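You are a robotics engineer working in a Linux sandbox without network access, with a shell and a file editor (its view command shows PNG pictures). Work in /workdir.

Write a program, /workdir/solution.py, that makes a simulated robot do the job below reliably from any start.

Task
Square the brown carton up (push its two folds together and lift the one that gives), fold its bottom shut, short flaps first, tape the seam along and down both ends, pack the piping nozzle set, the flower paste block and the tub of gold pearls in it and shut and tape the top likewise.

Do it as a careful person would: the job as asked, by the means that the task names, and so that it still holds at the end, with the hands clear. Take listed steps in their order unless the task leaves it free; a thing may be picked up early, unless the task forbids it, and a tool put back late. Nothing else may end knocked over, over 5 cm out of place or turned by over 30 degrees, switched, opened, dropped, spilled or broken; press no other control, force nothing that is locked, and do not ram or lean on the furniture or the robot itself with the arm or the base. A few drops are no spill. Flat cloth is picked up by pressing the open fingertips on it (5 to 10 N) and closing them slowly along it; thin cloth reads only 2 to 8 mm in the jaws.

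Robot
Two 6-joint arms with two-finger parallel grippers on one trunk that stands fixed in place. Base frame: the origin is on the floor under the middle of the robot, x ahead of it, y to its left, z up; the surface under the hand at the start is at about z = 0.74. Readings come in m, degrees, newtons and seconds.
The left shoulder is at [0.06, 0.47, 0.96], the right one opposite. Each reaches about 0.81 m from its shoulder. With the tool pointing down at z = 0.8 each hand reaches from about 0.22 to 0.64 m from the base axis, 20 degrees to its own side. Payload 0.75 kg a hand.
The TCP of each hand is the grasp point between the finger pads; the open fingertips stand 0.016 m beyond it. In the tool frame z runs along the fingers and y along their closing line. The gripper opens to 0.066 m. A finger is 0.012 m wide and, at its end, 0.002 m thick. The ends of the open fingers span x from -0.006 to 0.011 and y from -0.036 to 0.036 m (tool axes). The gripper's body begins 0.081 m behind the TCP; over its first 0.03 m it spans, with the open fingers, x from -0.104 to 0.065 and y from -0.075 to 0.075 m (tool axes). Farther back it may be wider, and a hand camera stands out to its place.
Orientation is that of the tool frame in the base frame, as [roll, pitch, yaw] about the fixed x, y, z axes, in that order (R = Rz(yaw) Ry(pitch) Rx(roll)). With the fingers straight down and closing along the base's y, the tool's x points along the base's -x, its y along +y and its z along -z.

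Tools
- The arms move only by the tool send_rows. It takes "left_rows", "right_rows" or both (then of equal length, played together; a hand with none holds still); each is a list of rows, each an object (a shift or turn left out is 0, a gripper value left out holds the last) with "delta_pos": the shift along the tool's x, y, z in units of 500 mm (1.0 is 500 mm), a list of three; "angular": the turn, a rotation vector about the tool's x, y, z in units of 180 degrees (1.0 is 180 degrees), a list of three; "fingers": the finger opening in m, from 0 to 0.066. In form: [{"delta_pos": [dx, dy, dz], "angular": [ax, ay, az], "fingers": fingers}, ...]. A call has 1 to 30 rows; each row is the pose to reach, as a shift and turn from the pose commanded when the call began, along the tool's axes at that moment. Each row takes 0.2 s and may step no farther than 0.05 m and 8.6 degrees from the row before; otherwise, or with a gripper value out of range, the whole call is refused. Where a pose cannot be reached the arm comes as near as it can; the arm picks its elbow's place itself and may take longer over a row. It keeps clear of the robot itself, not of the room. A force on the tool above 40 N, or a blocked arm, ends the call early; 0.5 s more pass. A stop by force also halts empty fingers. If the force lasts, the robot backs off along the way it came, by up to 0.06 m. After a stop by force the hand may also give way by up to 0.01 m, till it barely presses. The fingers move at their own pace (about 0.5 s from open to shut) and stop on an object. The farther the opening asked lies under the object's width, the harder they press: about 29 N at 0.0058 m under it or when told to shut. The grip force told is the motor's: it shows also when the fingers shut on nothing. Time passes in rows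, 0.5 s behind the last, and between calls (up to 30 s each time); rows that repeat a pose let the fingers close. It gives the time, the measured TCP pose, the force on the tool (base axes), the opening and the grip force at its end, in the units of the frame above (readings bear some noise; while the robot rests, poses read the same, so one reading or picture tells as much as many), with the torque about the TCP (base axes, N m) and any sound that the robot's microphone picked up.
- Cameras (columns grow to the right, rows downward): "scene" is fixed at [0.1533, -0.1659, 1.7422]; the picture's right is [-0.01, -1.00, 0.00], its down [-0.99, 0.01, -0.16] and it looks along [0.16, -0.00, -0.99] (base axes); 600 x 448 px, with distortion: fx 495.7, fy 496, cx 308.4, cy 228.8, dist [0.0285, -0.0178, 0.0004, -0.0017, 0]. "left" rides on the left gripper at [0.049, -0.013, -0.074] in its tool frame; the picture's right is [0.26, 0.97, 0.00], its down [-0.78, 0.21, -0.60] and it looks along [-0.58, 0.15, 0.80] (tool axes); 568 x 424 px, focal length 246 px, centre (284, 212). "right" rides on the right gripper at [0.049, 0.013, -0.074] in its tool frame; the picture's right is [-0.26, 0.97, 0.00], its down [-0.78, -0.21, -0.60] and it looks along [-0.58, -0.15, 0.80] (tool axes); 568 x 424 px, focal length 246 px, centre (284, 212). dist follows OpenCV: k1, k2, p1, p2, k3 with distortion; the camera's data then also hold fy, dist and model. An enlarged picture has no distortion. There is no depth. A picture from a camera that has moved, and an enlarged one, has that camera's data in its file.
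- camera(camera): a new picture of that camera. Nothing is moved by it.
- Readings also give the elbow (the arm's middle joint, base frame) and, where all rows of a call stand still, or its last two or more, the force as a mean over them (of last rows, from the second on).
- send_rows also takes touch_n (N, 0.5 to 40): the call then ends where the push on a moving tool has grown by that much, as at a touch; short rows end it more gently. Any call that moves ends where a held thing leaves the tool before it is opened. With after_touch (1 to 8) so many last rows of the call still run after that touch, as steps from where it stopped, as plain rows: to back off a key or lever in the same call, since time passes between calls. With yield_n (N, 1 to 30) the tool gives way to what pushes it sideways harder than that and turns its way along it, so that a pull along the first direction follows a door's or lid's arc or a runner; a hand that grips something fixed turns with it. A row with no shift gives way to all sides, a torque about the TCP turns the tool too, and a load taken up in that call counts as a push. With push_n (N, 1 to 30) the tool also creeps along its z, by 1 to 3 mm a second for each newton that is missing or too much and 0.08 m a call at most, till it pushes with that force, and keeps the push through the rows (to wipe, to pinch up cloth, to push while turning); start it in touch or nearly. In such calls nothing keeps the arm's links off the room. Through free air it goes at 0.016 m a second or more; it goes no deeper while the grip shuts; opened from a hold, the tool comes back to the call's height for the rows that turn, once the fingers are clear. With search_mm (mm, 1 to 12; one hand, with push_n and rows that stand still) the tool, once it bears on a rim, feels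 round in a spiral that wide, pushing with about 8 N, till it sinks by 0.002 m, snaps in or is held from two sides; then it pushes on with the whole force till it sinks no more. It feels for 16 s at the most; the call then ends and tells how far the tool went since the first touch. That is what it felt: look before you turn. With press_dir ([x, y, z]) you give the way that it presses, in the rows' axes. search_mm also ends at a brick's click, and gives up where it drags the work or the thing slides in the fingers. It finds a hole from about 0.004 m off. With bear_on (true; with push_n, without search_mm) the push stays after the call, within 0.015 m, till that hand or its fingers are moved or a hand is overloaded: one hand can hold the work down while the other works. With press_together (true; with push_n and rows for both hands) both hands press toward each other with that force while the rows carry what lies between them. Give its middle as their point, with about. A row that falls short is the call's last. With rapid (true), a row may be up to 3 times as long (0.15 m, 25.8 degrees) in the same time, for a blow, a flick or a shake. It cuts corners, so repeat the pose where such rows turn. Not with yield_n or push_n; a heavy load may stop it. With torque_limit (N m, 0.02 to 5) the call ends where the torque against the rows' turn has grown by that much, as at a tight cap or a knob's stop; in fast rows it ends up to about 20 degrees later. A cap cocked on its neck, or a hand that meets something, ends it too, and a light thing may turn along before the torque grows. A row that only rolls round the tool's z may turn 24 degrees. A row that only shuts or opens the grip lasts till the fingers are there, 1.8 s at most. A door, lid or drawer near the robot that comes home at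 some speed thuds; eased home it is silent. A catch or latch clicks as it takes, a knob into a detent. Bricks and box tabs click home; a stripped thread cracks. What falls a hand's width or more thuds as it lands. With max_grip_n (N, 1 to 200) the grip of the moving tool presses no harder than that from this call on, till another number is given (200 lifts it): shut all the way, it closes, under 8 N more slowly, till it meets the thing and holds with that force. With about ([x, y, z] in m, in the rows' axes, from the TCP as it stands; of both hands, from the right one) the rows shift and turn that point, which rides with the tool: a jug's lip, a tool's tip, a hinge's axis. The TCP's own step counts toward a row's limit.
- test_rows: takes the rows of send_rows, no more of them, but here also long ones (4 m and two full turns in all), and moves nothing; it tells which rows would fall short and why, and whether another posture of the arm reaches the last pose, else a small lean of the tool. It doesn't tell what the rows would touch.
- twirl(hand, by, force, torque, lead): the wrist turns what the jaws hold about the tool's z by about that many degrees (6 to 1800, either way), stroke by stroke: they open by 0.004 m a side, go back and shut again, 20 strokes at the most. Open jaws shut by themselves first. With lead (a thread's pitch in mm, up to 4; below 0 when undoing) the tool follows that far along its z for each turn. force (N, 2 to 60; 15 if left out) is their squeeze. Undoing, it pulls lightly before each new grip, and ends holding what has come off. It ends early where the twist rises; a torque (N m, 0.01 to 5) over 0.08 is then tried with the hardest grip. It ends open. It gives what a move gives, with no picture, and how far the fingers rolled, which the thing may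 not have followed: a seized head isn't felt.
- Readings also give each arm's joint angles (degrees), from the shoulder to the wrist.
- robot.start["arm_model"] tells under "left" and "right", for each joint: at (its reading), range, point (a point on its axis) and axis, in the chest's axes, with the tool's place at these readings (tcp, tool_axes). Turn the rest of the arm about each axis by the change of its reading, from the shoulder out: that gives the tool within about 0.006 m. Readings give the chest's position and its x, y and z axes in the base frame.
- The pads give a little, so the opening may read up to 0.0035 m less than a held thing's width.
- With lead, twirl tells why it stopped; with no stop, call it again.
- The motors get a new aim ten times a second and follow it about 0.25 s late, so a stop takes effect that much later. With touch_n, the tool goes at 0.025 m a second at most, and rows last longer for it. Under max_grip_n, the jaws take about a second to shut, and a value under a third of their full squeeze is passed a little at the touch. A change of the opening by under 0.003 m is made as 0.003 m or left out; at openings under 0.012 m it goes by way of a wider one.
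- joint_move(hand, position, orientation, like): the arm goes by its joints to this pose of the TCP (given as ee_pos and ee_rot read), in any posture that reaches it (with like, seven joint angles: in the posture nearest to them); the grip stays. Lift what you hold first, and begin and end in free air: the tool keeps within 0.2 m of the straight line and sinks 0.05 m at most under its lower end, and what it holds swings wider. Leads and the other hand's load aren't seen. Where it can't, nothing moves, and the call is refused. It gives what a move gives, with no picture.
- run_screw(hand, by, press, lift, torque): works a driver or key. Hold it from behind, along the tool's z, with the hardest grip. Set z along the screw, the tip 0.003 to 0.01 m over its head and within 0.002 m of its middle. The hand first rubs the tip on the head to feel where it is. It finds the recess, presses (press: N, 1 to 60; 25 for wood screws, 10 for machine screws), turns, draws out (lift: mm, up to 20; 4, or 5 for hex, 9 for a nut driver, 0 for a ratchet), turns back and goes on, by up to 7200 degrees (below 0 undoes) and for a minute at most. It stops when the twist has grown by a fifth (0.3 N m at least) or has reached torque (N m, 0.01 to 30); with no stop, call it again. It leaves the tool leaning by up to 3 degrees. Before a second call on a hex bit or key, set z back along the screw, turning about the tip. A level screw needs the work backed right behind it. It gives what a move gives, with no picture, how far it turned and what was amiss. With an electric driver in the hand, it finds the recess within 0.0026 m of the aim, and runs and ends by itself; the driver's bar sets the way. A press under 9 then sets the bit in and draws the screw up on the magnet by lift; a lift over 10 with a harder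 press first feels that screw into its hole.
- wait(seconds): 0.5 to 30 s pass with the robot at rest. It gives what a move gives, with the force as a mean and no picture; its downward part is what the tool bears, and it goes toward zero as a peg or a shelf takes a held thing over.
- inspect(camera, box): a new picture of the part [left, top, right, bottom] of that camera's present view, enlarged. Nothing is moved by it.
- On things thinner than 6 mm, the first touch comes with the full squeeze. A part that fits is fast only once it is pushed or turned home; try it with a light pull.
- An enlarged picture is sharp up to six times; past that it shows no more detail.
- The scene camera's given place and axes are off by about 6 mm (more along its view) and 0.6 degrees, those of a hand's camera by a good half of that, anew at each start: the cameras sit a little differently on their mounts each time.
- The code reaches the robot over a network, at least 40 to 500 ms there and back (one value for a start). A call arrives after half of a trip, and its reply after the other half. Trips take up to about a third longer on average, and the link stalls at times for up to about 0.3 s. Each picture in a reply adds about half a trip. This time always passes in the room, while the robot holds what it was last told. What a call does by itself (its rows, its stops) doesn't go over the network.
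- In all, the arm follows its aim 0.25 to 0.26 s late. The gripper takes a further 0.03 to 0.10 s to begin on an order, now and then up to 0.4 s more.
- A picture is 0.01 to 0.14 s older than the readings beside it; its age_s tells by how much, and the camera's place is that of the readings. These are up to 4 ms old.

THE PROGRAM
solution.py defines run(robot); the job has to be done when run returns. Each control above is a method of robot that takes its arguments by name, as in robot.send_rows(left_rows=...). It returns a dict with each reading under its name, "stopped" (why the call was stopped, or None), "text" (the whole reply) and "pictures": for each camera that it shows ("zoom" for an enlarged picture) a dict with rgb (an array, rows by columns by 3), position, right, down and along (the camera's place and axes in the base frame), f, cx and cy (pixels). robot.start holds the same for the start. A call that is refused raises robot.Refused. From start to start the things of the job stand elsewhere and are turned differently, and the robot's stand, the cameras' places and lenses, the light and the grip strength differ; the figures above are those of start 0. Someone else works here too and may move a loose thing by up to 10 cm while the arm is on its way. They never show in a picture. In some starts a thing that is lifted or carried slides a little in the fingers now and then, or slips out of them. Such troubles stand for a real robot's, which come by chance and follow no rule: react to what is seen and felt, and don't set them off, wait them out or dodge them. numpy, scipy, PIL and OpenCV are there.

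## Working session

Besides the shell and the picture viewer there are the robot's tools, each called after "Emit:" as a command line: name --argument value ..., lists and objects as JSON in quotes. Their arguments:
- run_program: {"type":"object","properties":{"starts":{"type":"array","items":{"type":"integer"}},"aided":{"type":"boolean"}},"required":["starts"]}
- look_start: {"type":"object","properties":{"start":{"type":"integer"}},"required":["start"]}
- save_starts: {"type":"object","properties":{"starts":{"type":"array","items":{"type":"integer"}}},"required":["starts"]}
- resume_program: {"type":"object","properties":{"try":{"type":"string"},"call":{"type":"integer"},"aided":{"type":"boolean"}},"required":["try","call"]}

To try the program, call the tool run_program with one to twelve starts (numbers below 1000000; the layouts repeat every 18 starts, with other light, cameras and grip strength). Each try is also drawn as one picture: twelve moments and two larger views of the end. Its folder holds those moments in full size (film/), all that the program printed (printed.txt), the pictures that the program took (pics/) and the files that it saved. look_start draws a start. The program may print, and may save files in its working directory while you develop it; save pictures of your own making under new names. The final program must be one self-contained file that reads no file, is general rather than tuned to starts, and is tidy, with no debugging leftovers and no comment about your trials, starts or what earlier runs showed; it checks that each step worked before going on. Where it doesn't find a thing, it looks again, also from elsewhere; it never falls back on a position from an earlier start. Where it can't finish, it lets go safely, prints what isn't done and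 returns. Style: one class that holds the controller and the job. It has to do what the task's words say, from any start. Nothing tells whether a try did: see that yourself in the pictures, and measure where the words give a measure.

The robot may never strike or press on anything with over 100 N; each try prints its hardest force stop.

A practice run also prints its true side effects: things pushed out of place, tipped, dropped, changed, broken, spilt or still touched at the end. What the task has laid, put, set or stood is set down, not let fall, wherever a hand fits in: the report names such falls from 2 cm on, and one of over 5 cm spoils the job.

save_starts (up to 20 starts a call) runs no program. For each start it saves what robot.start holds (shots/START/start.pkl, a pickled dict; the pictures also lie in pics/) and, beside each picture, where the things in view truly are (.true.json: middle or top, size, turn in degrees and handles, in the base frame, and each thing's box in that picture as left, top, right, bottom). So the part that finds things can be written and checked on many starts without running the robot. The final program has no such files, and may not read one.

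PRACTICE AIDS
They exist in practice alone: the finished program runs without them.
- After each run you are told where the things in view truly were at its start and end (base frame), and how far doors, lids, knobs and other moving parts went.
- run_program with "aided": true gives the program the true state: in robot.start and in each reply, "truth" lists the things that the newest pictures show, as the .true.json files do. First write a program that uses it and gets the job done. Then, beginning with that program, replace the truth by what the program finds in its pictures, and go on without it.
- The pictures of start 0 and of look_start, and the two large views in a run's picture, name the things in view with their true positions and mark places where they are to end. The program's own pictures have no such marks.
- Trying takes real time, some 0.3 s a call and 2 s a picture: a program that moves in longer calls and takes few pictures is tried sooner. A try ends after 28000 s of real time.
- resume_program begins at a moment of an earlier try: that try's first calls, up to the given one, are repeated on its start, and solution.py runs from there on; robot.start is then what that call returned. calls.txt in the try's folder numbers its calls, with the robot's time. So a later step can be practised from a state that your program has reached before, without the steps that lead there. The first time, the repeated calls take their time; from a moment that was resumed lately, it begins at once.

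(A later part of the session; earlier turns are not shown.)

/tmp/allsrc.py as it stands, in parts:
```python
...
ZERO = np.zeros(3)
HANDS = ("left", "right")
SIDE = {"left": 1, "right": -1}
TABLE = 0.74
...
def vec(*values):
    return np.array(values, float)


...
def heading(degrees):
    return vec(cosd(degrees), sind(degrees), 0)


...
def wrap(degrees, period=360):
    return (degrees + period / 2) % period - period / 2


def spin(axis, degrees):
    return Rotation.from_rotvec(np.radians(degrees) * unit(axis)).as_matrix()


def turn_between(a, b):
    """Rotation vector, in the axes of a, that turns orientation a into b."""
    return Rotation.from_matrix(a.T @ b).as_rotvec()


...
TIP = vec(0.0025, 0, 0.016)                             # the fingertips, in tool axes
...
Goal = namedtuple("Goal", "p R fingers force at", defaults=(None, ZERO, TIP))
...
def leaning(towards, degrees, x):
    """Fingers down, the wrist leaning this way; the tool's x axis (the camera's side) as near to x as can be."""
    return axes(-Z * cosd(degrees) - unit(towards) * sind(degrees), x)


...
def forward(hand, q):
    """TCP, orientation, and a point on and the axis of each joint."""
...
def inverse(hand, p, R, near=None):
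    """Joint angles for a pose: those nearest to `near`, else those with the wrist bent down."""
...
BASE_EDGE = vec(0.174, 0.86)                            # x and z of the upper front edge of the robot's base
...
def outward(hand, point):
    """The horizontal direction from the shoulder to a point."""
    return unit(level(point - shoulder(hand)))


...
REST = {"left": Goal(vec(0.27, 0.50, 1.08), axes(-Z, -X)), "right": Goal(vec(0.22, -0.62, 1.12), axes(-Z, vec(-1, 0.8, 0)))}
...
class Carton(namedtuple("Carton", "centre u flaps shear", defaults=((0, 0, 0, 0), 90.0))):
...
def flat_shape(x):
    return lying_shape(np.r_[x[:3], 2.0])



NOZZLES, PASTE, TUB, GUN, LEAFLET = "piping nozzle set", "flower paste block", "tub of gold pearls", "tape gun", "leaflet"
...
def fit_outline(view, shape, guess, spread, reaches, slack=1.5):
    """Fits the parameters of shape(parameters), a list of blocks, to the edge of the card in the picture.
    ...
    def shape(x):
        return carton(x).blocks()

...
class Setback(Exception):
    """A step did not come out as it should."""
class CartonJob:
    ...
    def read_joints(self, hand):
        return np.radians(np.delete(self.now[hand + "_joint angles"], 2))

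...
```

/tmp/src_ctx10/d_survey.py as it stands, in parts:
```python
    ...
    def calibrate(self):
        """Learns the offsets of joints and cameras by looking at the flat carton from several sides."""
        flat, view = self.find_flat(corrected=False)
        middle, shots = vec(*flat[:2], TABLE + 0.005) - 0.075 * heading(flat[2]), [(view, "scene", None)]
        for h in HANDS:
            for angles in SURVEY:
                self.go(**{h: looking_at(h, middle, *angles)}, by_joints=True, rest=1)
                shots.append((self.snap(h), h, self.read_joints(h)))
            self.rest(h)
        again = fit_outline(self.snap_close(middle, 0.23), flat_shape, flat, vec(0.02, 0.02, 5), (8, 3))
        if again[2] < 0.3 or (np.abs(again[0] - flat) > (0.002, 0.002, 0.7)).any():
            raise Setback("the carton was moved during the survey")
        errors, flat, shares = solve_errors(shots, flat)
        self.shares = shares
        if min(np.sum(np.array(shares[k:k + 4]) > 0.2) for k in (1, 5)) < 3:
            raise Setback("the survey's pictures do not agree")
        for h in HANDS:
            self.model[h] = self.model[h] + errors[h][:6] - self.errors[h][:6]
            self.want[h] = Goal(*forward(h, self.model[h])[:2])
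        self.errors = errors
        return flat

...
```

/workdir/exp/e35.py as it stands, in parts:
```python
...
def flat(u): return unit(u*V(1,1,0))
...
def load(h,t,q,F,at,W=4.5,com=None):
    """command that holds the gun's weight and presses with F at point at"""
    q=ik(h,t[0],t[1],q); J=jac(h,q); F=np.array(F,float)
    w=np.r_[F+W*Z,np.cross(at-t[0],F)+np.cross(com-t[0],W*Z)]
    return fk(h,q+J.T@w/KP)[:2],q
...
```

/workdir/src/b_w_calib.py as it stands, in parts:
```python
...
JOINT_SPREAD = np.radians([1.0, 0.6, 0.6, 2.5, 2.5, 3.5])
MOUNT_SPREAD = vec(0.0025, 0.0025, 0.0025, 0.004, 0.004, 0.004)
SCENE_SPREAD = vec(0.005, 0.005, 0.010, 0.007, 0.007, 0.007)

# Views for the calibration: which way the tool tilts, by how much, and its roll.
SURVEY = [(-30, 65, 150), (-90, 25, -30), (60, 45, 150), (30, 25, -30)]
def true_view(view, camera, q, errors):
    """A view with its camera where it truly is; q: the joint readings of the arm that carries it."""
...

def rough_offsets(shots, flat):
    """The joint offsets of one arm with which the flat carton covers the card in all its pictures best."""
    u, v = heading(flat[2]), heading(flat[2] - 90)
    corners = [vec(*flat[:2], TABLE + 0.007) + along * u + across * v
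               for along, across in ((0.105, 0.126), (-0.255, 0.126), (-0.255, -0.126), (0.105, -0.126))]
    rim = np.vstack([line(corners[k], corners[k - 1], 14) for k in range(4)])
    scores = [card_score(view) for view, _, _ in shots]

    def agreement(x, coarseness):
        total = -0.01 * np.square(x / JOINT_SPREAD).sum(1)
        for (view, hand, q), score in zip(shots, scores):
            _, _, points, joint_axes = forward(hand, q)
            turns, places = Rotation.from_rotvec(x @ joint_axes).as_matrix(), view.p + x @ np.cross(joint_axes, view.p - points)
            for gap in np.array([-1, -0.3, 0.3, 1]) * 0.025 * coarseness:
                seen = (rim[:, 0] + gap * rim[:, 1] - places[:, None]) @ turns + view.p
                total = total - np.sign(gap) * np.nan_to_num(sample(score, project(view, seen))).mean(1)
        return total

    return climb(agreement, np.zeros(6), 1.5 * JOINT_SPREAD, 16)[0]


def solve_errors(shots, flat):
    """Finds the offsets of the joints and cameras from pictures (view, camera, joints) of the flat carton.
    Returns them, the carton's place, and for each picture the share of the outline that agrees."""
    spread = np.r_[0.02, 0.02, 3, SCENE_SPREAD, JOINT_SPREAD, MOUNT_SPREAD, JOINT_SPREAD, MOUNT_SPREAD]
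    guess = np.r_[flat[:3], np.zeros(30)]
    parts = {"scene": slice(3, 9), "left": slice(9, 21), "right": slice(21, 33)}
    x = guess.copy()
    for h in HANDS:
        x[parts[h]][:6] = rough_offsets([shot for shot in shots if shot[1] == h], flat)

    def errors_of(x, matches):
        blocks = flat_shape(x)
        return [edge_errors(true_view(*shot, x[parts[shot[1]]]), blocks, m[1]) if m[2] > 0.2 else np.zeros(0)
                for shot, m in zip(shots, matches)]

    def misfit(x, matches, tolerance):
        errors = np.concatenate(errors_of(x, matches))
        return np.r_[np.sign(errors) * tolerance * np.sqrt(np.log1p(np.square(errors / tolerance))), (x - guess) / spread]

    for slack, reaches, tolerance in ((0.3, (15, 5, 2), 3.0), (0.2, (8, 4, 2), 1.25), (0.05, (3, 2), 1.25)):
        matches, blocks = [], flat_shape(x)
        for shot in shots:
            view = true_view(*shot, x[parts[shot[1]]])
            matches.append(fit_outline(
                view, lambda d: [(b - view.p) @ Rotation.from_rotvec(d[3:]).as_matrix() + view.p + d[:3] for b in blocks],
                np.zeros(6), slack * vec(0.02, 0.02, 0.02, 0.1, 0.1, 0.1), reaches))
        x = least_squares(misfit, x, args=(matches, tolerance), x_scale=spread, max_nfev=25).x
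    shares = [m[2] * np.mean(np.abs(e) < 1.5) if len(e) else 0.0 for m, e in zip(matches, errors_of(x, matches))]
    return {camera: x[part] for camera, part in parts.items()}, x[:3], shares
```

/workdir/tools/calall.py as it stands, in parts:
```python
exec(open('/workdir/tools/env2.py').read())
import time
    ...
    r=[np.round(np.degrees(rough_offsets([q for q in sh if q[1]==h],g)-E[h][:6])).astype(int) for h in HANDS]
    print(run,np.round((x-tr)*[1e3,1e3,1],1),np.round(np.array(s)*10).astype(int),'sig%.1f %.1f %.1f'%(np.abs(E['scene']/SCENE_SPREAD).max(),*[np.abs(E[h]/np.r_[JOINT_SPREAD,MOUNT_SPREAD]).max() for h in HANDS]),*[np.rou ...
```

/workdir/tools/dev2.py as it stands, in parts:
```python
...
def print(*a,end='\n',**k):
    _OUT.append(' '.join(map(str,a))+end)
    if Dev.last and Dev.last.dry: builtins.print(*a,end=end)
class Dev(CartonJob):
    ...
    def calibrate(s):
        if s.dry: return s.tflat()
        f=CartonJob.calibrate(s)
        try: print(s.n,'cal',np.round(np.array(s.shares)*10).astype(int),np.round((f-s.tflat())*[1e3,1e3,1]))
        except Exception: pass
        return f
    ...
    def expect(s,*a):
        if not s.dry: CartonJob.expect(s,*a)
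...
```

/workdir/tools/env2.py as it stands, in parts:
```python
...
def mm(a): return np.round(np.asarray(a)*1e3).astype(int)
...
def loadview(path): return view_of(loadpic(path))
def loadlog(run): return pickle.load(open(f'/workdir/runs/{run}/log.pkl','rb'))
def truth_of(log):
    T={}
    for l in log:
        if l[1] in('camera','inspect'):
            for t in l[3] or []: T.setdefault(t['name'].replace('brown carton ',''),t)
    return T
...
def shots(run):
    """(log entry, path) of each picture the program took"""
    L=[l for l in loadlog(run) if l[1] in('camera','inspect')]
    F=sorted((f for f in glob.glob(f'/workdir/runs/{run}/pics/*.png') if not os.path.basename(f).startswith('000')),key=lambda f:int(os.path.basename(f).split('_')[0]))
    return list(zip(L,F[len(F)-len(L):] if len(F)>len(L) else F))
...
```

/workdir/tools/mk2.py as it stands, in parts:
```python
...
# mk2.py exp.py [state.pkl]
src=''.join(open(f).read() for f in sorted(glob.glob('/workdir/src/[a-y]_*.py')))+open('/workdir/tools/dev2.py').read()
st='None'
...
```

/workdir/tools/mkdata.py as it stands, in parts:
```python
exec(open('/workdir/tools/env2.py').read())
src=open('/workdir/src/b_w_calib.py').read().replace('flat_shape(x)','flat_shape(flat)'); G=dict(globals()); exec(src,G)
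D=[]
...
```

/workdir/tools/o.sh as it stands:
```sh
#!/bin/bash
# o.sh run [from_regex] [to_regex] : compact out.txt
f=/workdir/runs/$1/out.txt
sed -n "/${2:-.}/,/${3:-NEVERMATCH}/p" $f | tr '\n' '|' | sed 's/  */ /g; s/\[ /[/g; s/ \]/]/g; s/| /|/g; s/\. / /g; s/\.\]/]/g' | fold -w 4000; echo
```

View /workdir/out/m.png

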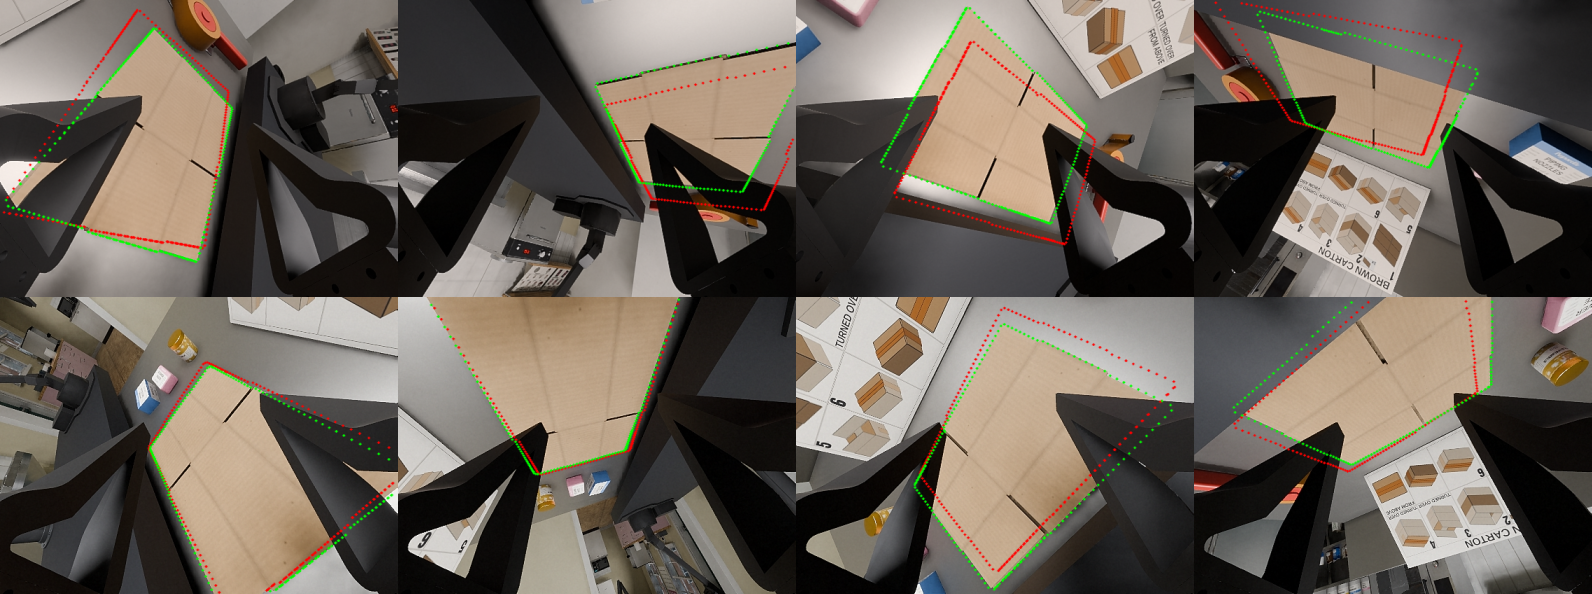

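```bash
cd /workdir && python3 - <<'E'
s=open('src/b_w_calib.py').read()
s=s.replace('''def rough_offsets(''','''def past_base(view):
    """The view with the robot's base painted black."""
    rows, columns = np.indices(view.rgb.shape[:2])
    rays = np.dstack([(np.dstack([columns, rows]) - view.centre) / view.f, np.ones_like(rows)]) @ view.R.T
    dx, dz = BASE_EDGE + 0.005 - view.p[::2]
    return view._replace(rgb=view.rgb * (rays[..., 0] * dz < rays[..., 2] * dx)[..., None])


def rough_offsets(''')
s=s.replace('''            view = true_view(*shot, x[parts[shot[1]]])
''','''            view = past_base(true_view(*shot, x[parts[shot[1]]]))
''')
s=s.replace("return np.r_[np.sign(errors) * tolerance","return np.r_[TRUST * np.sign(errors) * tolerance")
s=s.replace("# Views for","TRUST = 0.4\n\n# Views for")
open('src/b_w_calib.py','w').write(s)
E
cat > tools/calw.py <<'E'
exec(open('/workdir/tools/env2.py').read())
def tplace(t,n):
    c=vec(*t['centre']); c=c+{GUN:spin(Z,t['yaw'])@vec(.0365,.0105,0)}.get(n,ZERO); return np.r_[c[:2],t['yaw']]
for run in sys.argv[1:]:
    S=shots(run); T=truth_of(loadlog(run)); t=T.get('brown carton')
    sh=[]
    for l,f in S[1:10]:
        cam=l[2]['camera']; sh.append((loadview(f),cam,None if cam=='scene' else np.radians(np.delete(l[4][cam+'_joint angles'],2))))
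    tr=np.r_[t['centre'][:2],wrap(t['yaw']+180)]
    g=fit_outline(sh[0][0],flat_shape,tr,vec(.02,.02,5),(25,8,3))[0]
    src=open('/workdir/src/b_w_calib.py').read().replace('flat_shape(x)','flat_shape(flat)'); G=dict(globals()); exec(src,G); G['TRUST']=0.5
    E2,x2,s2=G['solve_errors'](sh,tr)
    print(run,'truth-fixed',*[np.round(np.degrees(E2[h][:6]),1) for h in HANDS],np.round(np.array(s2)*10).astype(int))
    for TRUST in (1,0.4,0.15):
        E,x,s=solve_errors(sh,g); o=[]
        v1,v2=true_view(sh[0][0],'scene',None,E['scene']),true_view(sh[0][0],'scene',None,E2['scene'])
        for h in HANDS:
            for p in(vec(.35,.1*SIDE[h]-.05,.76),vec(.35,-.05,.9)):
                d=v1.R@v2.R.T@(p-v2.p); seen=v1.p+d*(p[2]-v1.p[2])/d[2]
                R=leaning(-outward(h,p),20,-X); q=inverse(h,seen,R)-E[h][:6]
                o.append(mm(forward(h,q+E2[h][:6])[0]-p))
        print('  ',TRUST,np.round((x-tr)*[1e3,1e3,1],1),np.round(np.array(s)*10).astype(int),'sig%.1f %.1f %.1f'%(np.abs(E['scene']/SCENE_SPREAD).max(),*[np.abs(E[h]/np.r_[JOINT_SPREAD,MOUNT_SPREAD]).max() for h in HANDS]),*o)
E
python3 tools/calw.py 056_start10 057_start0 057_start3 057_start7 057_start8 047_start16
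```

```text
056_start10 truth-fixed [-1.1  0.  -0.1  2.   0.5 -1.4] [-0.1  0.2 -0.3  1.7 -0.8 -0.5] [7 7 7 7 7 6 7 6 6]
   1 [ 1.6  5.6 -0.2] [8 7 7 7 7 6 7 6 7] sig2.3 1.8 1.6 [2 2 3] [0 2 3] [ 0  2 -2] [ 2  1 -3]
   0.4 [ 1.3  3.3 -0.2] [8 6 7 7 7 6 7 6 7] sig1.5 1.2 1.2 [1 1 1] [0 1 2] [ 0  1 -1] [ 1  1 -2]
   0.15 [-1.  -0.8 -0.1] [8 6 7 7 7 6 7 6 5] sig1.0 1.0 1.1 [ 0 -1  0] [0 0 0] [-1  0  0] [0 0 0]
057_start0 truth-fixed [ 0.4 -0.2  0.4  2.7 -4.   2.8] [-1.  -0.6  0.2  0.2  1.8 -2.4] [9 7 7 7 7 5 7 5 8]
   1 [ 1.1 -6.6 -1.4] [9 7 7 7 7 6 8 6 8] sig4.2 3.0 1.9 [ 5 -1  2] [ 4 -2  1] [-2  0  3] [-1 -1  4]
   0.4 [-1.  -6.1 -0.9] [9 7 7 7 7 6 8 6 8] sig2.6 2.3 1.6 [ 2 -2  0] [ 2 -2 -1] [-2 -1  5] [-3 -2  6]
   0.15 [-1.8 -6.9 -0.4] [8 7 6 6 7 5 7 6 7] sig1.0 1.7 1.5 [-1 -3 -2] [ 0 -3 -2] [-3 -2  7] [-5 -3  8]
057_start3 truth-fixed [-0.2  0.1  0.   0.9 -0.8  0.4] [-0.8  0.3  0.3  1.9 -1.3  2. ] [9 7 7 7 7 8 8 8 7]
   1 [ 1.7 -0.3  0.4] [7 7 7 7 7 8 7 7 8] sig1.6 1.9 1.4 [-1 -1 -1] [ 0  0 -1] [ 1 -1  0] [ 0  0 -1]
   0.4 [1.7 1.  0.5] [9 7 7 7 7 8 7 8 7] sig1.0 1.4 1.0 [-1 -1  0] [-1  0  0] [ 1 -1 -1] [ 0  0 -2]
   0.15 [1.8 3.2 0.6] [10  6  6  6  6  7  7  7  8] sig0.7 0.9 0.8 [-2  0  1] [-2  1  1] [ 2  0 -2] [ 1  0 -3]
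057_start7 truth-fixed [-0.7  0.5 -0.5 -0.6  2.6 -4.1] [ 1.1  0.4 -0.2 -3.  -0.3 -3.7] [8 5 2 6 6 4 5 6 6]
   1 [-0.6  3.6  0.6] [7 6 3 6 6 4 5 6 6] sig1.7 1.9 2.2 [-2 -1  0] [-2  0  1] [ 0  0 -1] [ 1  0 -1]
   0.4 [-0.9  3.7  0.4] [8 6 3 6 6 4 5 6 6] sig1.8 1.2 1.4 [-1  0  0] [-1  1  1] [ 1  0 -1] [ 1  0 -1]
   0.15 [-0.6  3.3  0.1] [8 5 3 6 6 3 5 6 6] sig1.7 1.1 1.3 [0 0 0] [0 1 1] [ 1  1 -1] [ 2  1 -1]
057_start8 truth-fixed [-1.  -0.2  0.2  3.7 -0.8 -3.2] [ 1.  -0.2  0.1 -1.1 -1.3  4. ] [7 5 4 5 7 5 6 7 7]
   1 [ 2.9  2.2 -0.3] [7 5 4 4 6 5 5 6 7] sig1.3 1.4 1.1 [2 0 1] [1 0 1] [ 0  2 -3] [ 1  2 -3]
   0.4 [ 3.1  2.2 -0.5] [7 5 4 4 6 5 6 6 7] sig1.3 1.4 1.2 [2 1 1] [1 1 2] [ 0  2 -2] [ 1  2 -3]
   0.15 [ 3.7  1.9 -0.6] [8 5 4 4 7 5 6 6 7] sig1.0 1.4 1.2 [4 2 2] [3 1 2] [ 0  2 -2] [ 1  2 -2]
047_start16 truth-fixed [-0.1 -0.  -0.2  0.6 -0.3  1.7] [-0.9 -0.   0.3  2.4 -0.8  3.3] [9 5 6 7 8 6 5 6 8]
   1 [6.2 2.3 0.4] [9 5 6 7 8 6 6 6 8] sig2.0 1.0 3.0 [1 0 0] [0 0 0] [ 3  2 -4] [ 2  3 -4]
   0.4 [4.6 1.1 0.3] [9 5 6 7 7 6 6 6 9] sig1.9 0.8 2.3 [1 0 0] [ 0 -1  0] [ 2  1 -1] [ 1  2 -2]
   0.15 [ 0.2 -1.5 -0. ] [8 5 6 6 8 5 4 6 8] sig1.3 0.5 1.0 [ 0 -3 -1] [ 0 -2 -1] [ 0 -1  2] [-1 -2  2]
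```

```bash
cd /workdir && python3 - <<'E'
s=open('src/b_w_calib.py').read()
s=s.replace("TRUST = 0.4\n\n","")
s=s.replace("np.r_[TRUST * np.sign","np.r_[0.4 * np.sign")
s=s.replace("    Returns them, the carton's place, and for each picture the share of the outline that agrees.\"\"\"","    Returns them, the carton's place, and whether they are likely and agree with the pictures.\"\"\"")
s=s.replace('''    return {camera: x[part] for camera, part in parts.items()}, x[:3], shares
''','''    agreed = all(sum(share > 0.3 for shot, share in zip(shots, shares) if shot[1] == h) >= 3 for h in HANDS)
    return {camera: x[part] for camera, part in parts.items()}, x[:3], agreed and np.abs((x - guess) / spread).max() < 5
''')
open('src/b_w_calib.py','w').write(s)
s=open('src/d_survey.py').read()
s=s.replace('''        errors, flat, shares = solve_errors(shots, flat)
        self.shares = shares
        if min(np.sum(np.array(shares[k:k + 4]) > 0.2) for k in (1, 5)) < 3:
            raise Setback("the survey's pictures do not agree")
''','''        errors, flat, sound = solve_errors(shots, flat)
        self.expect(sound, "the survey's pictures do not agree")
''')
open('src/d_survey.py','w').write(s)
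s=open('tools/dev2.py').read()
s=s.replace("np.round(np.array(s.shares)*10).astype(int),","")
open('tools/dev2.py','w').write(s)
E
tools/o.sh 057_start7 'MARK 1' ; tools/o.sh 057_start8 'MARK 1' 'MARK 2 '
```

```text
MARK 1 70 t138|74 tube [506 -214 57 2] err [-1 3 1 3] s0.97|76 conf [0 0 0] 0.90 0.89|86 conf [0 0 0] 0.96 0.97|94 14 sh 2.0 t 12 y -90.0 c [436 -27 767] d -2 Le[-2 2 -2] Re[13 -16 0]|96 20 sh 2.0 t 12 y -90.0 c [436 -27 767] d -1 Le[-2 2 -2] Re[13 -16 -2]|STOP 97 row 18 (right hand): the arm was blocked (hand on something|square_up: stopped in row 18 (right hand): the arm was blocked (hand on something outside)|!thud 105 tube [431 -27 90 2] err [-4 2 1 3] s0.71|108 conf [0 0 0] 0.97 0.98|116 14 sh 2.0 t 12 y -91.0 c [431 -3 764] d 53 Le[-11 -27 18] Re[3 6 1]|STOP 117 row 11 (right hand): the arm was blocked (hand on something|square_up: stopped in row 11 (right hand): the arm was blocked (hand on something outside)|125 tube [455 22 93 2] err [-4 3 1 3] s0.75|127 conf [-1 1 0] 1.01 0.96|136 conf [0 0 0] 0.99 0.99|145 conf [0 0 0] 1.00 1.00|155 conf [0 0 0] 0.96 0.97|163 14 sh 3.4 t 0 y -76.0 c [437 -61 742] d 25 Le[-10 -19 6] Re[-7 23 11]|173 tube [434 -58 105 2] err [-3 3 1 3] s0.94|square_up: the carton does not stay open|181 tube [434 -58 105 2] err [-3 3 1 3] s0.90|183 conf [0 0 0] 0.99 0.99|192 conf [0 0 0] 1.00 1.00|201 conf [0 0 0] 1.00 1.00|211 conf [0 0 0] 0.94 0.95|219 14 sh 3.5 t 0 y -75.0 c [431 -68 742] d 26 Le[-9 -21 9] Re[-7 26 12]|229 tube [428 -65 106 2] err [-3 3 1 3] s0.89|square_up: the carton does not stay open|237 tube [428 -65 106 2] err [-3 3 1 3] s0.91|239 conf [0 0 0] 0.97 0.99|248 conf [0 0 0] 0.99 1.00|257 conf [0 0 0] 0.98 1.00|267 conf [0 0 0] 0.97 0.98|275 14 sh 3.3 t 0 y -76.0 c [432 -66 742] d 23 Le[-11 -19 6] Re[-7 23 12]|285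 tube [429 -63 105 2] err [-3 3 1 3] s0.88|square_up: the carton does not stay open|FAIL Setback('the carton does not stay open') ['<lambda>:1767', 'attempt:974', 'square_up:1322', 'expect:1890', 'expect:929']|
MARK 1 83 t174|87 tube [326 -70 61 2] err [8 2 -0 3] s0.59|89 conf [-2 28 29] 0.43 0.52|STOP 92 row 2 (right hand): the force on the tool passed its limit |square_up: stopped in row 2 (right hand): the force on the tool passed its limit at 46 N (the readings are from after the stop)|100 tube [323 -44 69 2] err [7 2 -1 3] s0.61|102 conf [1 26 19] 0.37 0.44|112 conf [0 0 0] 0.99 0.99|120 14 sh 2.0 t 12 y -89.0 c [323 -26 766] d 0 Le[6 3 -1] Re[8 -13 -2]|122 20 sh 2.0 t 12 y -89.0 c [323 -26 765] d 0 Le[6 3 -1] Re[8 -12 -2]|124 24 sh 2.0 t 12 y -89.0 c [322 -26 764] d 0 Le[6 4 -2] Re[8 -13 -3]|square_up: the fold did not give|134 tube [324 -31 90 2] err [10 2 -0 3] s0.97|137 conf [0 0 0] 0.99 0.99|145 14 sh 35.4 t 1 y -89.0 c [318 -31 743] d 13 Le[2 -1 1] Re[5 -3 1]|153 tube [324 -41 90 92] err [8 3 -0 93] s0.87|MARK 1tube 153 t312|155 conf [0 0 0] 0.89 0.91|163 box [323 -74] g44 err [10 4 0] -0.3 sh88/88 [-2 0 -4 2] s0.61 BB-6|MARK 2 163 t336|
```

```bash
cd /workdir && cat > tools/sqlog.py <<'E'
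exec(open('/workdir/tools/env2.py').read())
run=sys.argv[1]; L=loadlog(run); st=pickle.load(open(sys.argv[2],'rb')) if sys.argv[2].endswith('pkl') else None
E=st['errors']
for rng in sys.argv[3:]:
    a,b=map(int,rng.split('-')); flat=None
    for l in L:
        if l[1] in('camera','inspect') and l[0]<=a+1:
            for t in l[3] or []:
                if t['name']=='brown carton': flat=t
    u=heading(flat['yaw']+180); M=np.array([u,np.cross(u,Z),Z]); c=vec(*flat['centre'][:2],TABLE)
    print(run,rng,flat['centre'],flat['yaw'])
    for l in L:
        if a<=l[0]<=b and l[1]=='send_rows':
            o=[]
            for h,at,ref in(('left',TIP+0.002*Y,0.105),('right',TIP-0.033*Y,-0.255)):
                q=np.radians(np.delete(l[3][h+'_joint angles'],2))+E[h][:6]; p,R=forward(h,q)[:2]; g=Goal(*l[4][h])
                o+=[h[0].upper(),np.round((M@(p+R@at-c-ref*u))*1e3,1),'w',mm(M@(g.p+g.R@at-c-ref*u)),'F',np.round(M@g.force).astype(int),np.round(M@vec(*l[3][h+'_contact_force'])).astype(int)]
            print(' ',l[0],*o)
E
python3 tools/sqlog.py 057_start7 runs/057_start7/state_1.pkl 87-93 109-115 156-162 | sed 's/  */ /g; s/\[ /[/g'; python3 tools/sqlog.py 057_start8 runs/057_start8/state_1.pkl 113-119 138-144| sed 's/  */ /g; s/\[ /[/g'
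```

```text
057_start7 87-93 [0.432, -0.037, 0.742] -92.0
 87 L [10.5 -8.7 10.7] w [10 -6 12] F [0 0 0] [3 -4 4] R [-11.5 -0. 10.3] w [-10 2 12] F [0 0 0] [1 2 2]
 88 L [12.1 -8.8 -2. ] w [10 -6 0] F [0 0 -6] [7 -8 11] R [-12.1 -1.2 -0. ] w [-10 2 0] F [0 0 -4] [-3 -3 14]
 89 L [12.7 -8.2 -2. ] w [10 -6 0] F [0 0 -6] [7 -8 14] R [-5. -0.8 7.2] w [-4 2 7] F [0 0 0] [1 2 -4]
 90 L [12.7 -8.2 -2. ] w [10 -6 0] F [0 0 -6] [6 -8 12] R [-3.2 1.5 9. ] w [-4 2 7] F [0 0 0] [-2 -3 1]
 91 L [12.7 -8.2 -2. ] w [10 -6 0] F [0 0 -6] [8 -9 13] R [7. 5.4 5. ] w [14 1 7] F [0 0 0] [-6 -6 3]
 92 L [11.6 -8.6 -1.4] w [12 -6 0] F [-6 0 -6] [8 -1 7] R [6.8 3.5 4.6] w [8 1 7] F [6 0 0] [-3 8 -5]
 93 L [13.9 -8.4 -2.1] w [12 -6 0] F [-7 0 -3] [9 0 3] R [18.3 13.6 84.8] w [33 1 85] F [7 0 -2] [-15 1 -2]
057_start7 109-115 [0.435, -0.029, 0.742] -91.0
 109 L [4.7 -2.7 21.9] w [10 -5 12] F [0 0 0] [3 -5 3] R [-8.6 -1.5 11.2] w [-10 0 12] F [0 0 0] [-1 2 3]
 110 L [7. -5. 3.8] w [10 -5 0] F [0 0 -6] [5 -5 7] R [-10. -2.9 0.1] w [-10 0 0] F [0 0 -4] [-2 -1 10]
 111 L [6.6 -4.4 4.3] w [10 -5 0] F [0 0 -6] [3 -6 6] R [-8. -3.9 5.1] w [-9 0 7] F [0 0 0] [1 1 -5]
 112 L [6.8 -4.1 4.2] w [10 -5 0] F [0 0 -6] [4 -6 6] R [-7.1 4.4 10.4] w [-9 0 7] F [0 0 0] [-1 -2 -5]
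 113 L [7.1 -2.8 4.7] w [10 -5 0] F [0 0 -6] [4 -5 7] R [1.5 6.8 9.6] w [9 0 7] F [0 0 0] [-6 -6 2]
 114 L [6.1 -0.7 4.2] w [7 -5 0] F [-6 0 -6] [12 -6 6] R [0.5 5.2 8.5] w [3 0 7] F [6 0 0] [-3 8 -4]
 115 L [-21. -15.5 18.6] w [7 -5 0] F [-7 0 -3] [7 -6 14] R [34.3 2.5 85.8] w [28 0 85] F [7 0 -2] [-3 3 -7]
057_start7 156-162 [0.441, -0.039, 0.742] -81.0
 156 L [7.8 -7. 19.5] w [11 -6 12] F [0 0 0] [4 -3 4] R [-2.2 8.4 26.5] w [-9 3 12] F [0 0 0] [0 2 2]
 157 L [11.3 -7.5 -1. ] w [11 -6 0] F [0 0 -6] [4 -3 3] R [-3.6 4.7 7. ] w [-9 3 0] F [0 0 -4] [-1 -4 3]
 158 L [11.4 -7.2 -1.1] w [11 -6 0] F [0 0 -6] [4 -2 3] R [0.3 6.2 27.3] w [-5 2 14] F [0 0 0] [0 1 -5]
 159 L [11.2 -6.9 -1.5] w [11 -6 0] F [0 0 -6] [3 -3 3] R [-0.8 7.7 24.5] w [-5 2 14] F [0 0 0] [-1 -7 2]
 160 L [11.2 -6.9 -1.5] w [11 -6 0] F [0 0 -6] [3 -3 3] R [14.6 7.6 24.5] w [13 2 14] F [0 0 0] [0 -5 2]
 161 L [3.1 -16.8 0.4] w [11 -6 0] F [-6 0 -6] [3 -4 1] R [26.9 3.7 24.3] w [7 2 14] F [6 0 0] [2 5 -1]
 162 L [-6.4 -19.7 6.2] w [11 -6 0] F [-7 0 -3] [-2 1 0] R [56.7 -0.6 102.3] w [33 2 92] F [7 0 -2] [1 1 -5]
057_start8 113-119 [0.316, -0.039, 0.742] -89.0
 113 L [6.3 13.2 18.2] w [10 10 12] F [0 0 0] [5 -3 3] R [-8.4 4.8 15. ] w [-10 5 12] F [0 0 0] [1 2 2]
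 114 L [10.6 10.5 -0.9] w [10 10 0] F [0 0 -6] [4 -3 3] R [-9.2 4.5 3. ] w [-10 5 0] F [0 0 -4] [-2 -2 14]
 115 L [10.1 11.1 -0.5] w [10 10 0] F [0 0 -6] [3 -3 2] R [-3.8 6.1 13.5] w [-5 5 10] F [0 0 0] [0 -2 -5]
 116 L [10.1 11.1 -0.5] w [10 10 0] F [0 0 -6] [3 -2 2] R [-4.9 4. 9.9] w [-5 5 10] F [0 0 0] [-2 -3 2]
 117 L [11.9 13.5 -0.9] w [10 10 0] F [0 0 -6] [5 -1 3] R [6.8 4.9 8.7] w [13 5 10] F [0 0 0] [-7 -4 2]
 118 L [11.8 11.7 -1.3] w [11 10 0] F [-6 0 -6] [10 -2 1] R [6.2 4.4 8.2] w [7 5 10] F [6 0 0] [-3 4 -4]
 119 L [13.4 15.9 -0.6] w [11 10 0] F [-7 0 -3] [15 0 -2] R [18.4 13.1 86.2] w [32 5 88] F [7 0 -2] [-17 -1 -2]
057_start8 138-144 [0.314, -0.033, 0.742] -90.0
 138 L [4.6 11.8 17.8] w [10 10 12] F [0 0 0] [3 -3 4] R [-8.1 9.4 15.6] w [-10 8 12] F [0 0 0] [1 0 2]
 139 L [8. 10.9 0.1] w [10 10 0] F [0 0 -6] [1 -1 3] R [-8.9 8.4 3.3] w [-10 8 0] F [0 0 -4] [-3 0 15]
 140 L [8.2 11.2 -0. ] w [10 10 0] F [0 0 -6] [1 -1 3] R [-7.6 7.9 13.4] w [-8 8 11] F [0 0 0] [0 0 -4]
 141 L [8.2 11.2 -0. ] w [10 10 0] F [0 0 -6] [1 -1 2] R [-7.3 8.1 10.4] w [-8 8 11] F [0 0 0] [-2 -4 2]
 142 L [8.9 12.8 -0.4] w [10 10 0] F [0 0 -6] [3 -1 4] R [3.8 10.2 8.5] w [10 8 11] F [0 0 0] [-8 -5 5]
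 143 L [8.7 12.4 -0.2] w [8 10 0] F [-6 0 -6] [13 -4 4] R [4.5 10.1 8.8] w [4 8 11] F [6 0 0] [-3 4 -4]
 144 L [7.1 12.8 1.1] w [8 10 0] F [-7 0 -3] [12 -1 1] R [26.7 13.4 89.1] w [29 8 88] F [7 0 -2] [-12 -2 0]
```

```bash
cd /workdir && cat > tools/drift.py <<'E'
exec(open('/workdir/tools/env2.py').read())
for run in sys.argv[1:]:
    L=loadlog(run); print(run); last={}
    for l in L:
        if l[1] in('camera','inspect'): continue
        if l[3]['stopped']: print(' STOP',l[0],l[3]['stopped'][11:100],[l2 for l2 in l[3] if l2 not in L[0][3]]); 
        for h in HANDS:
            g=Goal(*l[4][h])
            if np.linalg.norm(g.p-REST[h].p)<1e-4 and last.get(h)!=True:
                R=Rotation.from_euler('xyz',l[3][h+'_ee_rot'],degrees=True).as_matrix()
                print('  ',l[0],h[0],mm(vec(*l[3][h+'_ee_pos'])-l[2][h][0]),np.round(np.degrees(R@turn_between(l[2][h][1],R)),1),end='')
            last[h]=np.linalg.norm(g.p-REST[h].p)<1e-4
    print()
E
python3 tools/drift.py 057_start7 057_start8 | sed 's/  */ /g; s/\[ /[/g'; python3 - <<'E'
exec(open('/workdir/tools/env2.py').read())
L=loadlog('057_start7')
for l in L:
    if l[0] in (96,97,98,99,100,115,117,118,119) and l[1]=='send_rows':
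        print(l[0],*[(h[0],mm(l[3][h+'_ee_pos']),mm(l[2][h][0]),np.round(l[3][h+'_contact_force'])) for h in HANDS])
E
```

```text
057_start7
 2 l [2 0 -3] [-0. 0.7 0.1] 5 r [2 -1 -3] [0.4 0.5 0.2] 14 l [2 1 -3] [0.1 0.6 0.2] 24 r [-1 0 -11] [0.8 1.1 -0.2] 70 l [4 -1 -4] [-0.3 0.7 -0.3] 81 l [4 -1 -3] [-0.1 0.4 -0. ] 81 r [4 -2 -2] [0.5 0.5 -0.1] STOP 97 row 18 (right hand): the arm was blocked (hand on something outside); the commanded pose ["left joints allow a turn about the tool's z of", "right joints allow a turn about the tool's z of", 'stops so far', 'stopped in row 18 (right hand)']
 101 l [2 -1 -2] [-1.5 -0.9 -0. ] 101 r [5 -2 -5] [0.8 -0.2 0.2] STOP 117 row 11 (right hand): the arm was blocked (hand on something outside); the commanded pose ["left joints allow a turn about the tool's z of", "right joints allow a turn about the tool's z of", 'stops so far', 'stopped in row 11 (right hand)']
 121 l [1 -4 1] [-0.9 -0.6 -0.6] 121 r [-2 -4 -5] [2. -1.7 -0.1] 132 l [0 -2 -2] [-0.4 -0.6 -0.2] 132 r [-3 -4 -4] [2. -1.7 -0.3] 141 l [0 -1 0] [-0.5 -0.5 -0.4] 141 r [-6 -3 -4] [1.5 -1.6 -0.4] 150 l [0 -1 -1] [-0.4 -0.6 -0.4] 150 r [-5 -3 -5] [1.9 -1.3 -0.2] 170 l [-1 -5 -5] [-1. 0.3 -0.5] 170 r [-4 -5 -4] [1.9 -1.9 0.1] 177 l [0 -3 0] [-0.9 -0.2 -0.6] 177 r [-6 -2 -3] [2.4 -1.4 -0.1] 188 l [3 -2 1] [-0.5 -0.4 -0.5] 188 r [-4 -5 -3] [1.5 -1.7 -0.1] 197 l [1 -1 -1] [-0.5 -0.5 -0.5] 197 r [-4 -3 -6] [1.7 -1.5 -0.4] 206 l [0 -1 1] [-0.5 -0.5 -0.4] 206 r [-5 -4 -3] [1.6 -1.6 -0.2] 226 l [0 -1 -4] [-0.9 0.4 -0.4] 226 r [-5 -2 -5] [1.8 -1.8 -0. ] 233 l [-1 2 1] [-0.6 0.1 -0.2] 233 r [-8 -1 -4] [2.2 -1.4 -0.3] 244 l [1 -4 2] [-0.4 -0.7 -0.3] 244 r [-7 -3 -5] [1.7 -1.6 -0.6] 253 l [1 0 -1] [-0.5 -0.5 -0.4] 253 r [-5 -4 -6] [1.5 -1.6 -0.4] 262 l [2 -1 0] [-0.6 -0.5 -0.3] 262 r [-7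 -5 -5] [1.8 -1.4 -0.5] 282 l [-3 -4 -5] [-1.1 0.2 -0.4] 282 r [-5 -4 -4] [2. -1.8 -0.3]
057_start8
 2 l [2 0 -3] [0. 0.8 -0.1] 5 r [2 -1 -3] [0.5 0.6 0.1] 14 l [4 1 -1] [0.3 0.3 -0.1] 24 r [1 -2 -8] [0.7 1.2 -0.3] 62 l [2 -1 -1] [0.1 0.4 -0.5] 75 l [4 -1 -3] [0. 0.5 -0.3] 84 r [1 0 -5] [1. 1.1 0.6] STOP 92 row 2 (right hand): the force on the tool passed its limit at 46 N (the readings are from ["left joints allow a turn about the tool's z of", "right joints allow a turn about the tool's z of", 'stops so far', 'stopped in row 2 (right hand)']
 96 l [4 -1 -3] [-1.2 -0.3 -0.2] 96 r [-2 0 -8] [1.5 0.4 -0.3] 107 l [3 -1 -4] [-1. -0.4 -0.1] 107 r [-2 -1 -9] [1.4 0.3 -0.4] 130 l [2 -2 -5] [-1.3 -0.3 -0.3] 130 r [-3 -2 -8] [1.7 0.1 -0.1] 152 l [0 -2 -8] [-1.4 0.7 -0.4] 152 r [-1 -2 -4] [0.9 -0.5 -0.1] 230 l [2 -1 -3] [-1.1 -0.4 -0.3] 230 r [-1 -3 -4] [1. -0.3 -0.3]
97 ('l', array([432,  89, 752]), array([424,  68, 762]), array([-3.,  3.,  1.])) ('r', array([ 439, -256,  802]), array([ 431, -209,  870]), array([ 2., -1.,  1.]))
98 ('l', array([434,  75, 774]), array([436,  86, 760]), array([-8.,  6., 14.])) ('r', array([ 454, -290,  801]), array([ 449, -251,  818]), array([ -1., -15.,  -4.]))
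99 ('l', array([438, 109, 791]), array([438, 113, 798]), array([ 6., -4., -5.])) ('r', array([ 438, -263,  841]), array([ 447, -263,  857]), array([ 1., -1., -4.]))
100 ('l', array([ 430,  112, 1044]), array([ 433,  112, 1056]), array([ 1., -0., -4.])) ('r', array([ 437, -263, 1034]), array([ 437, -264, 1051]), array([ 1.,  0., -4.]))
115 ('l', array([427,  61, 771]), array([427,  68, 760]), array([-6.,  7., 14.])) ('r', array([ 438, -224,  852]), array([ 437, -208,  873]), array([ 2., -3., -7.]))
117 ('l', array([451,  80, 780]), array([433,  76, 758]), array([1., 1., 1.])) ('r', array([ 477, -192,  900]), array([435, -67, 915]), array([ 9.,  4., -1.]))
118 ('l', array([451,  74, 785]), array([455,  76, 787]), array([-2.,  2.,  1.])) ('r', array([ 481, -191,  906]), array([ 484, -191,  909]), array([ 4.,  3., -2.]))
119 ('l', array([452, 104, 818]), array([453, 106, 826]), array([ 6., -4., -4.])) ('r', array([ 480, -198,  957]), array([ 482, -200,  963]), array([ 0.,  1., -4.]))
```

```bash
cd /workdir && python3 - <<'E'
exec(open('/workdir/tools/env2.py').read())
seen=set()
for d in sorted(glob.glob('runs/0[45]*/log.pkl')):
    try: L=pickle.load(open(d,'rb'))
    except Exception: continue
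    for l in L:
        if l[1] not in('camera','inspect') and isinstance(l[3],dict) and l[3].get('stopped'):
            k=l[3]['stopped'][25:70]
            if k not in seen: seen.add(k); print(d[5:16],l[0],l[3]['stopped'])
E
cat tools/dry2.py
```

```text
046_start10 42 stopped in row 5 (left hand): the held thing left the tool; the commanded pose is now the measured one
047_start7/ 94 stopped in row 18 (right hand): the arm was blocked (hand on something outside); the commanded pose is now the measured one
048_start10 82 stopped in row 16 (left hand): the force on the tool passed its limit at 40 N (the readings are from after the stop); the commanded pose is now the measured one
"""dry run of solution.py (new core). usage: dry2.py runs/X callno [v] | dry2.py start N [v]"""
import sys,pickle,runpy,numpy as np,os,json,glob
sys.path.insert(0,'/workdir/tools')
from body import *
from scipy.spatial.transform import Rotation as Rot
QLO=np.radians([-175,-104,2,-172,-105,-172]); QHI=np.radians([175,70,178,172,126,172])
G=runpy.run_path('/workdir/solution.py'); ST=G.get('STATE'); n=int(sys.argv[2]); fk,ik=G['forward'],G['inverse']
if sys.argv[1]=='start':
    last={k:v for k,v in pickle.load(open(f'/workdir/shots/{n}/start.pkl','rb')).items() if k!='pictures'}
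    last['truth']=[t for f in glob.glob(f'/workdir/shots/{n}/pics/*.true.json') for t in json.load(open(f))['things']]; n=0
else:
    log=[l for l in pickle.load(open(sys.argv[1]+'/log.pkl','rb')) if l[1] not in('camera','inspect')]; last=([l for l in log if l[0]<=n] or log[:1])[-1][3]
LF=next((t for t in (list(ST['truth'].values()) if ST else last.get('truth',[])) if t['name']=='carton leaflet'),None)
os.makedirs('/tmp/dry',exist_ok=True); os.chdir('/tmp/dry')
PICS=pickle.load(open(f'/workdir/shots/{sys.argv[2] if sys.argv[1]=="start" else 0}/start.pkl','rb'))['pictures']
class F:
    class Refused(Exception): pass
    def __init__(s):
        s.d=dict(last); s.d['truth']=list(ST['truth'].values()) if ST else last.get('truth',[])
        s.c={h:((ST.get('cmd') or ST['sent'])[h] if ST and ST["n"]==n else (np.array(last[h+'_ee_pos']),Rot.from_euler('xyz',last[h+'_ee_rot'],degrees=True).as_matrix())) for h in('left','right')}
        s.q={h:np.radians(np.delete(last[h+'_joint angles'],2)) for h in s.c}; s.k=n; s.t=0; s.start=s.out()
    def out(s):
        for h in s.c:
            s.d[h+'_ee_pos']=list(s.c[h][0]); s.d[h+'_ee_rot']=list(Rot.from_matrix(s.c[h][1]).as_euler('xyz',degrees=True)); s.d[h+'_joint angles']=list(np.insert(np.degrees(s.q[h]),2,0))
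        c=dict(rgb=np.zeros((448,600,3),np.uint8),position=np.array([.15,-.16,1.74]),right=np.array([0,-1.,0]),down=np.array([-.99,0,-.16]),along=np.array([.16,0,-.99]),f=495,cx=300,cy=224)
        return dict(s.d,clock=s.t,stopped=None,text='',pictures=dict(PICS,zoom=PICS['scene']))
    def send_rows(s,**kw):
        s.k+=1; S=dict(s.c); N=max(len(kw.get(h+'_rows') or []) for h in s.c); bad={}
        def note(k,v): bad[k]=min(bad.get(k,1e9),v)
        assert N<=30
        for i in range(N):
            for h in s.c:
                if not kw.get(h+'_rows'): continue
                r=kw[h+'_rows'][i]; p0,R0=S[h]
                p=p0+R0@np.array(r.get('delta_pos',[0,0,0]))*.5; R=R0@Rot.from_rotvec(np.array(r.get('angular',[0,0,0]))*np.pi).as_matrix()
                assert np.linalg.norm(p-s.c[h][0])<=.05 and np.degrees(Rot.from_matrix(R.T@s.c[h][1]).magnitude())<=8.6
                s.c[h]=(p,R); q=ik(h,p,R,s.q[h])
                if 'fingers' in r: s.d[h+'_opening']=r['fingers']
                if q[2]<np.radians(46): note(h[0]+' q3',np.degrees(q[2]))
                if abs(q[4])<np.radians(10): note(h[0]+' q5',abs(np.degrees(q[4])))
                for j in np.where((q<QLO)|(q>QHI))[0]: note(h[0]+' LIMIT q%d'%(j+1),-abs(np.degrees(q[j])))
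                if np.abs(q-s.q[h]).max()>0.45: note(h[0]+' jump',-np.degrees(np.abs(q-s.q[h]).max()))
                s.q[h]=q
            if i%2==0 or i==N-1:
                B={h:body(G,h,s.q[h],s.d[h+'_opening']) for h in s.c}; g=gap(B['left'],B['right'])
                if g<0.02: note('arms',g*1e3)
                for h in s.c:
                    if plate(B[h])<0.012: note(h[0]+' plate',plate(B[h])*1e3)
                    P=B[h][0]
                    if LF is not None:
                        a=np.radians(LF['yaw']+90); d=P[:,:2]-LF['centre'][:2]; x=d@[np.cos(a),np.sin(a)]; y=d@[-np.sin(a),np.cos(a)]
                        g=np.maximum(np.maximum((-0.097+(P[:,2]-0.74)*0.577-x)*0.866,np.abs(y)-0.21),P[:,2]-1.005)-B[h][1]
                        if g.min()<0.025: note(h[0]+' leaflet',g.min()*1e3)
                    z=(B[h][0][:,2]-B[h][1]).min()-0.74
                    if z<-0.005 or (B[h][0][:B[h][2]-60,2].min()<0.748): note(h[0]+' table',z*1e3)
        if bad: print('>>>',s.k,[f'{f.name}:{f.lineno}' for f in __import__('traceback').extract_stack() if 'solution' in f.filename and f.name not in('run','call','play','move','go','go_through','attempt')][-1:],{k:round(v) for k,v in bad.items()},file=sys.stderr if len(sys.argv)<4 else sys.stdout)
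        s.t+=0.8+0.2*N
        return s.out()
    def joint_move(s,hand,position,orientation,like=None):
        s.k+=1; s.t+=3; s.c[hand]=(np.array(position),Rot.from_euler('xyz',orientation,degrees=True).as_matrix()); s.q[hand]=ik(hand,*s.c[hand]); return s.out()
    def wait(s,seconds): s.k+=1; s.t+=seconds; return s.out()
    def __getattr__(s,k):
        def f(**kw): s.k+=1; s.t+=0.4; return s.out()
        return f
r=F(); o=sys.stdout
if len(sys.argv)<4: sys.stdout=open('/dev/null','w')
G['run'](r); print('dry ok, calls to',r.k,'sim s',round(r.t),file=o)
```

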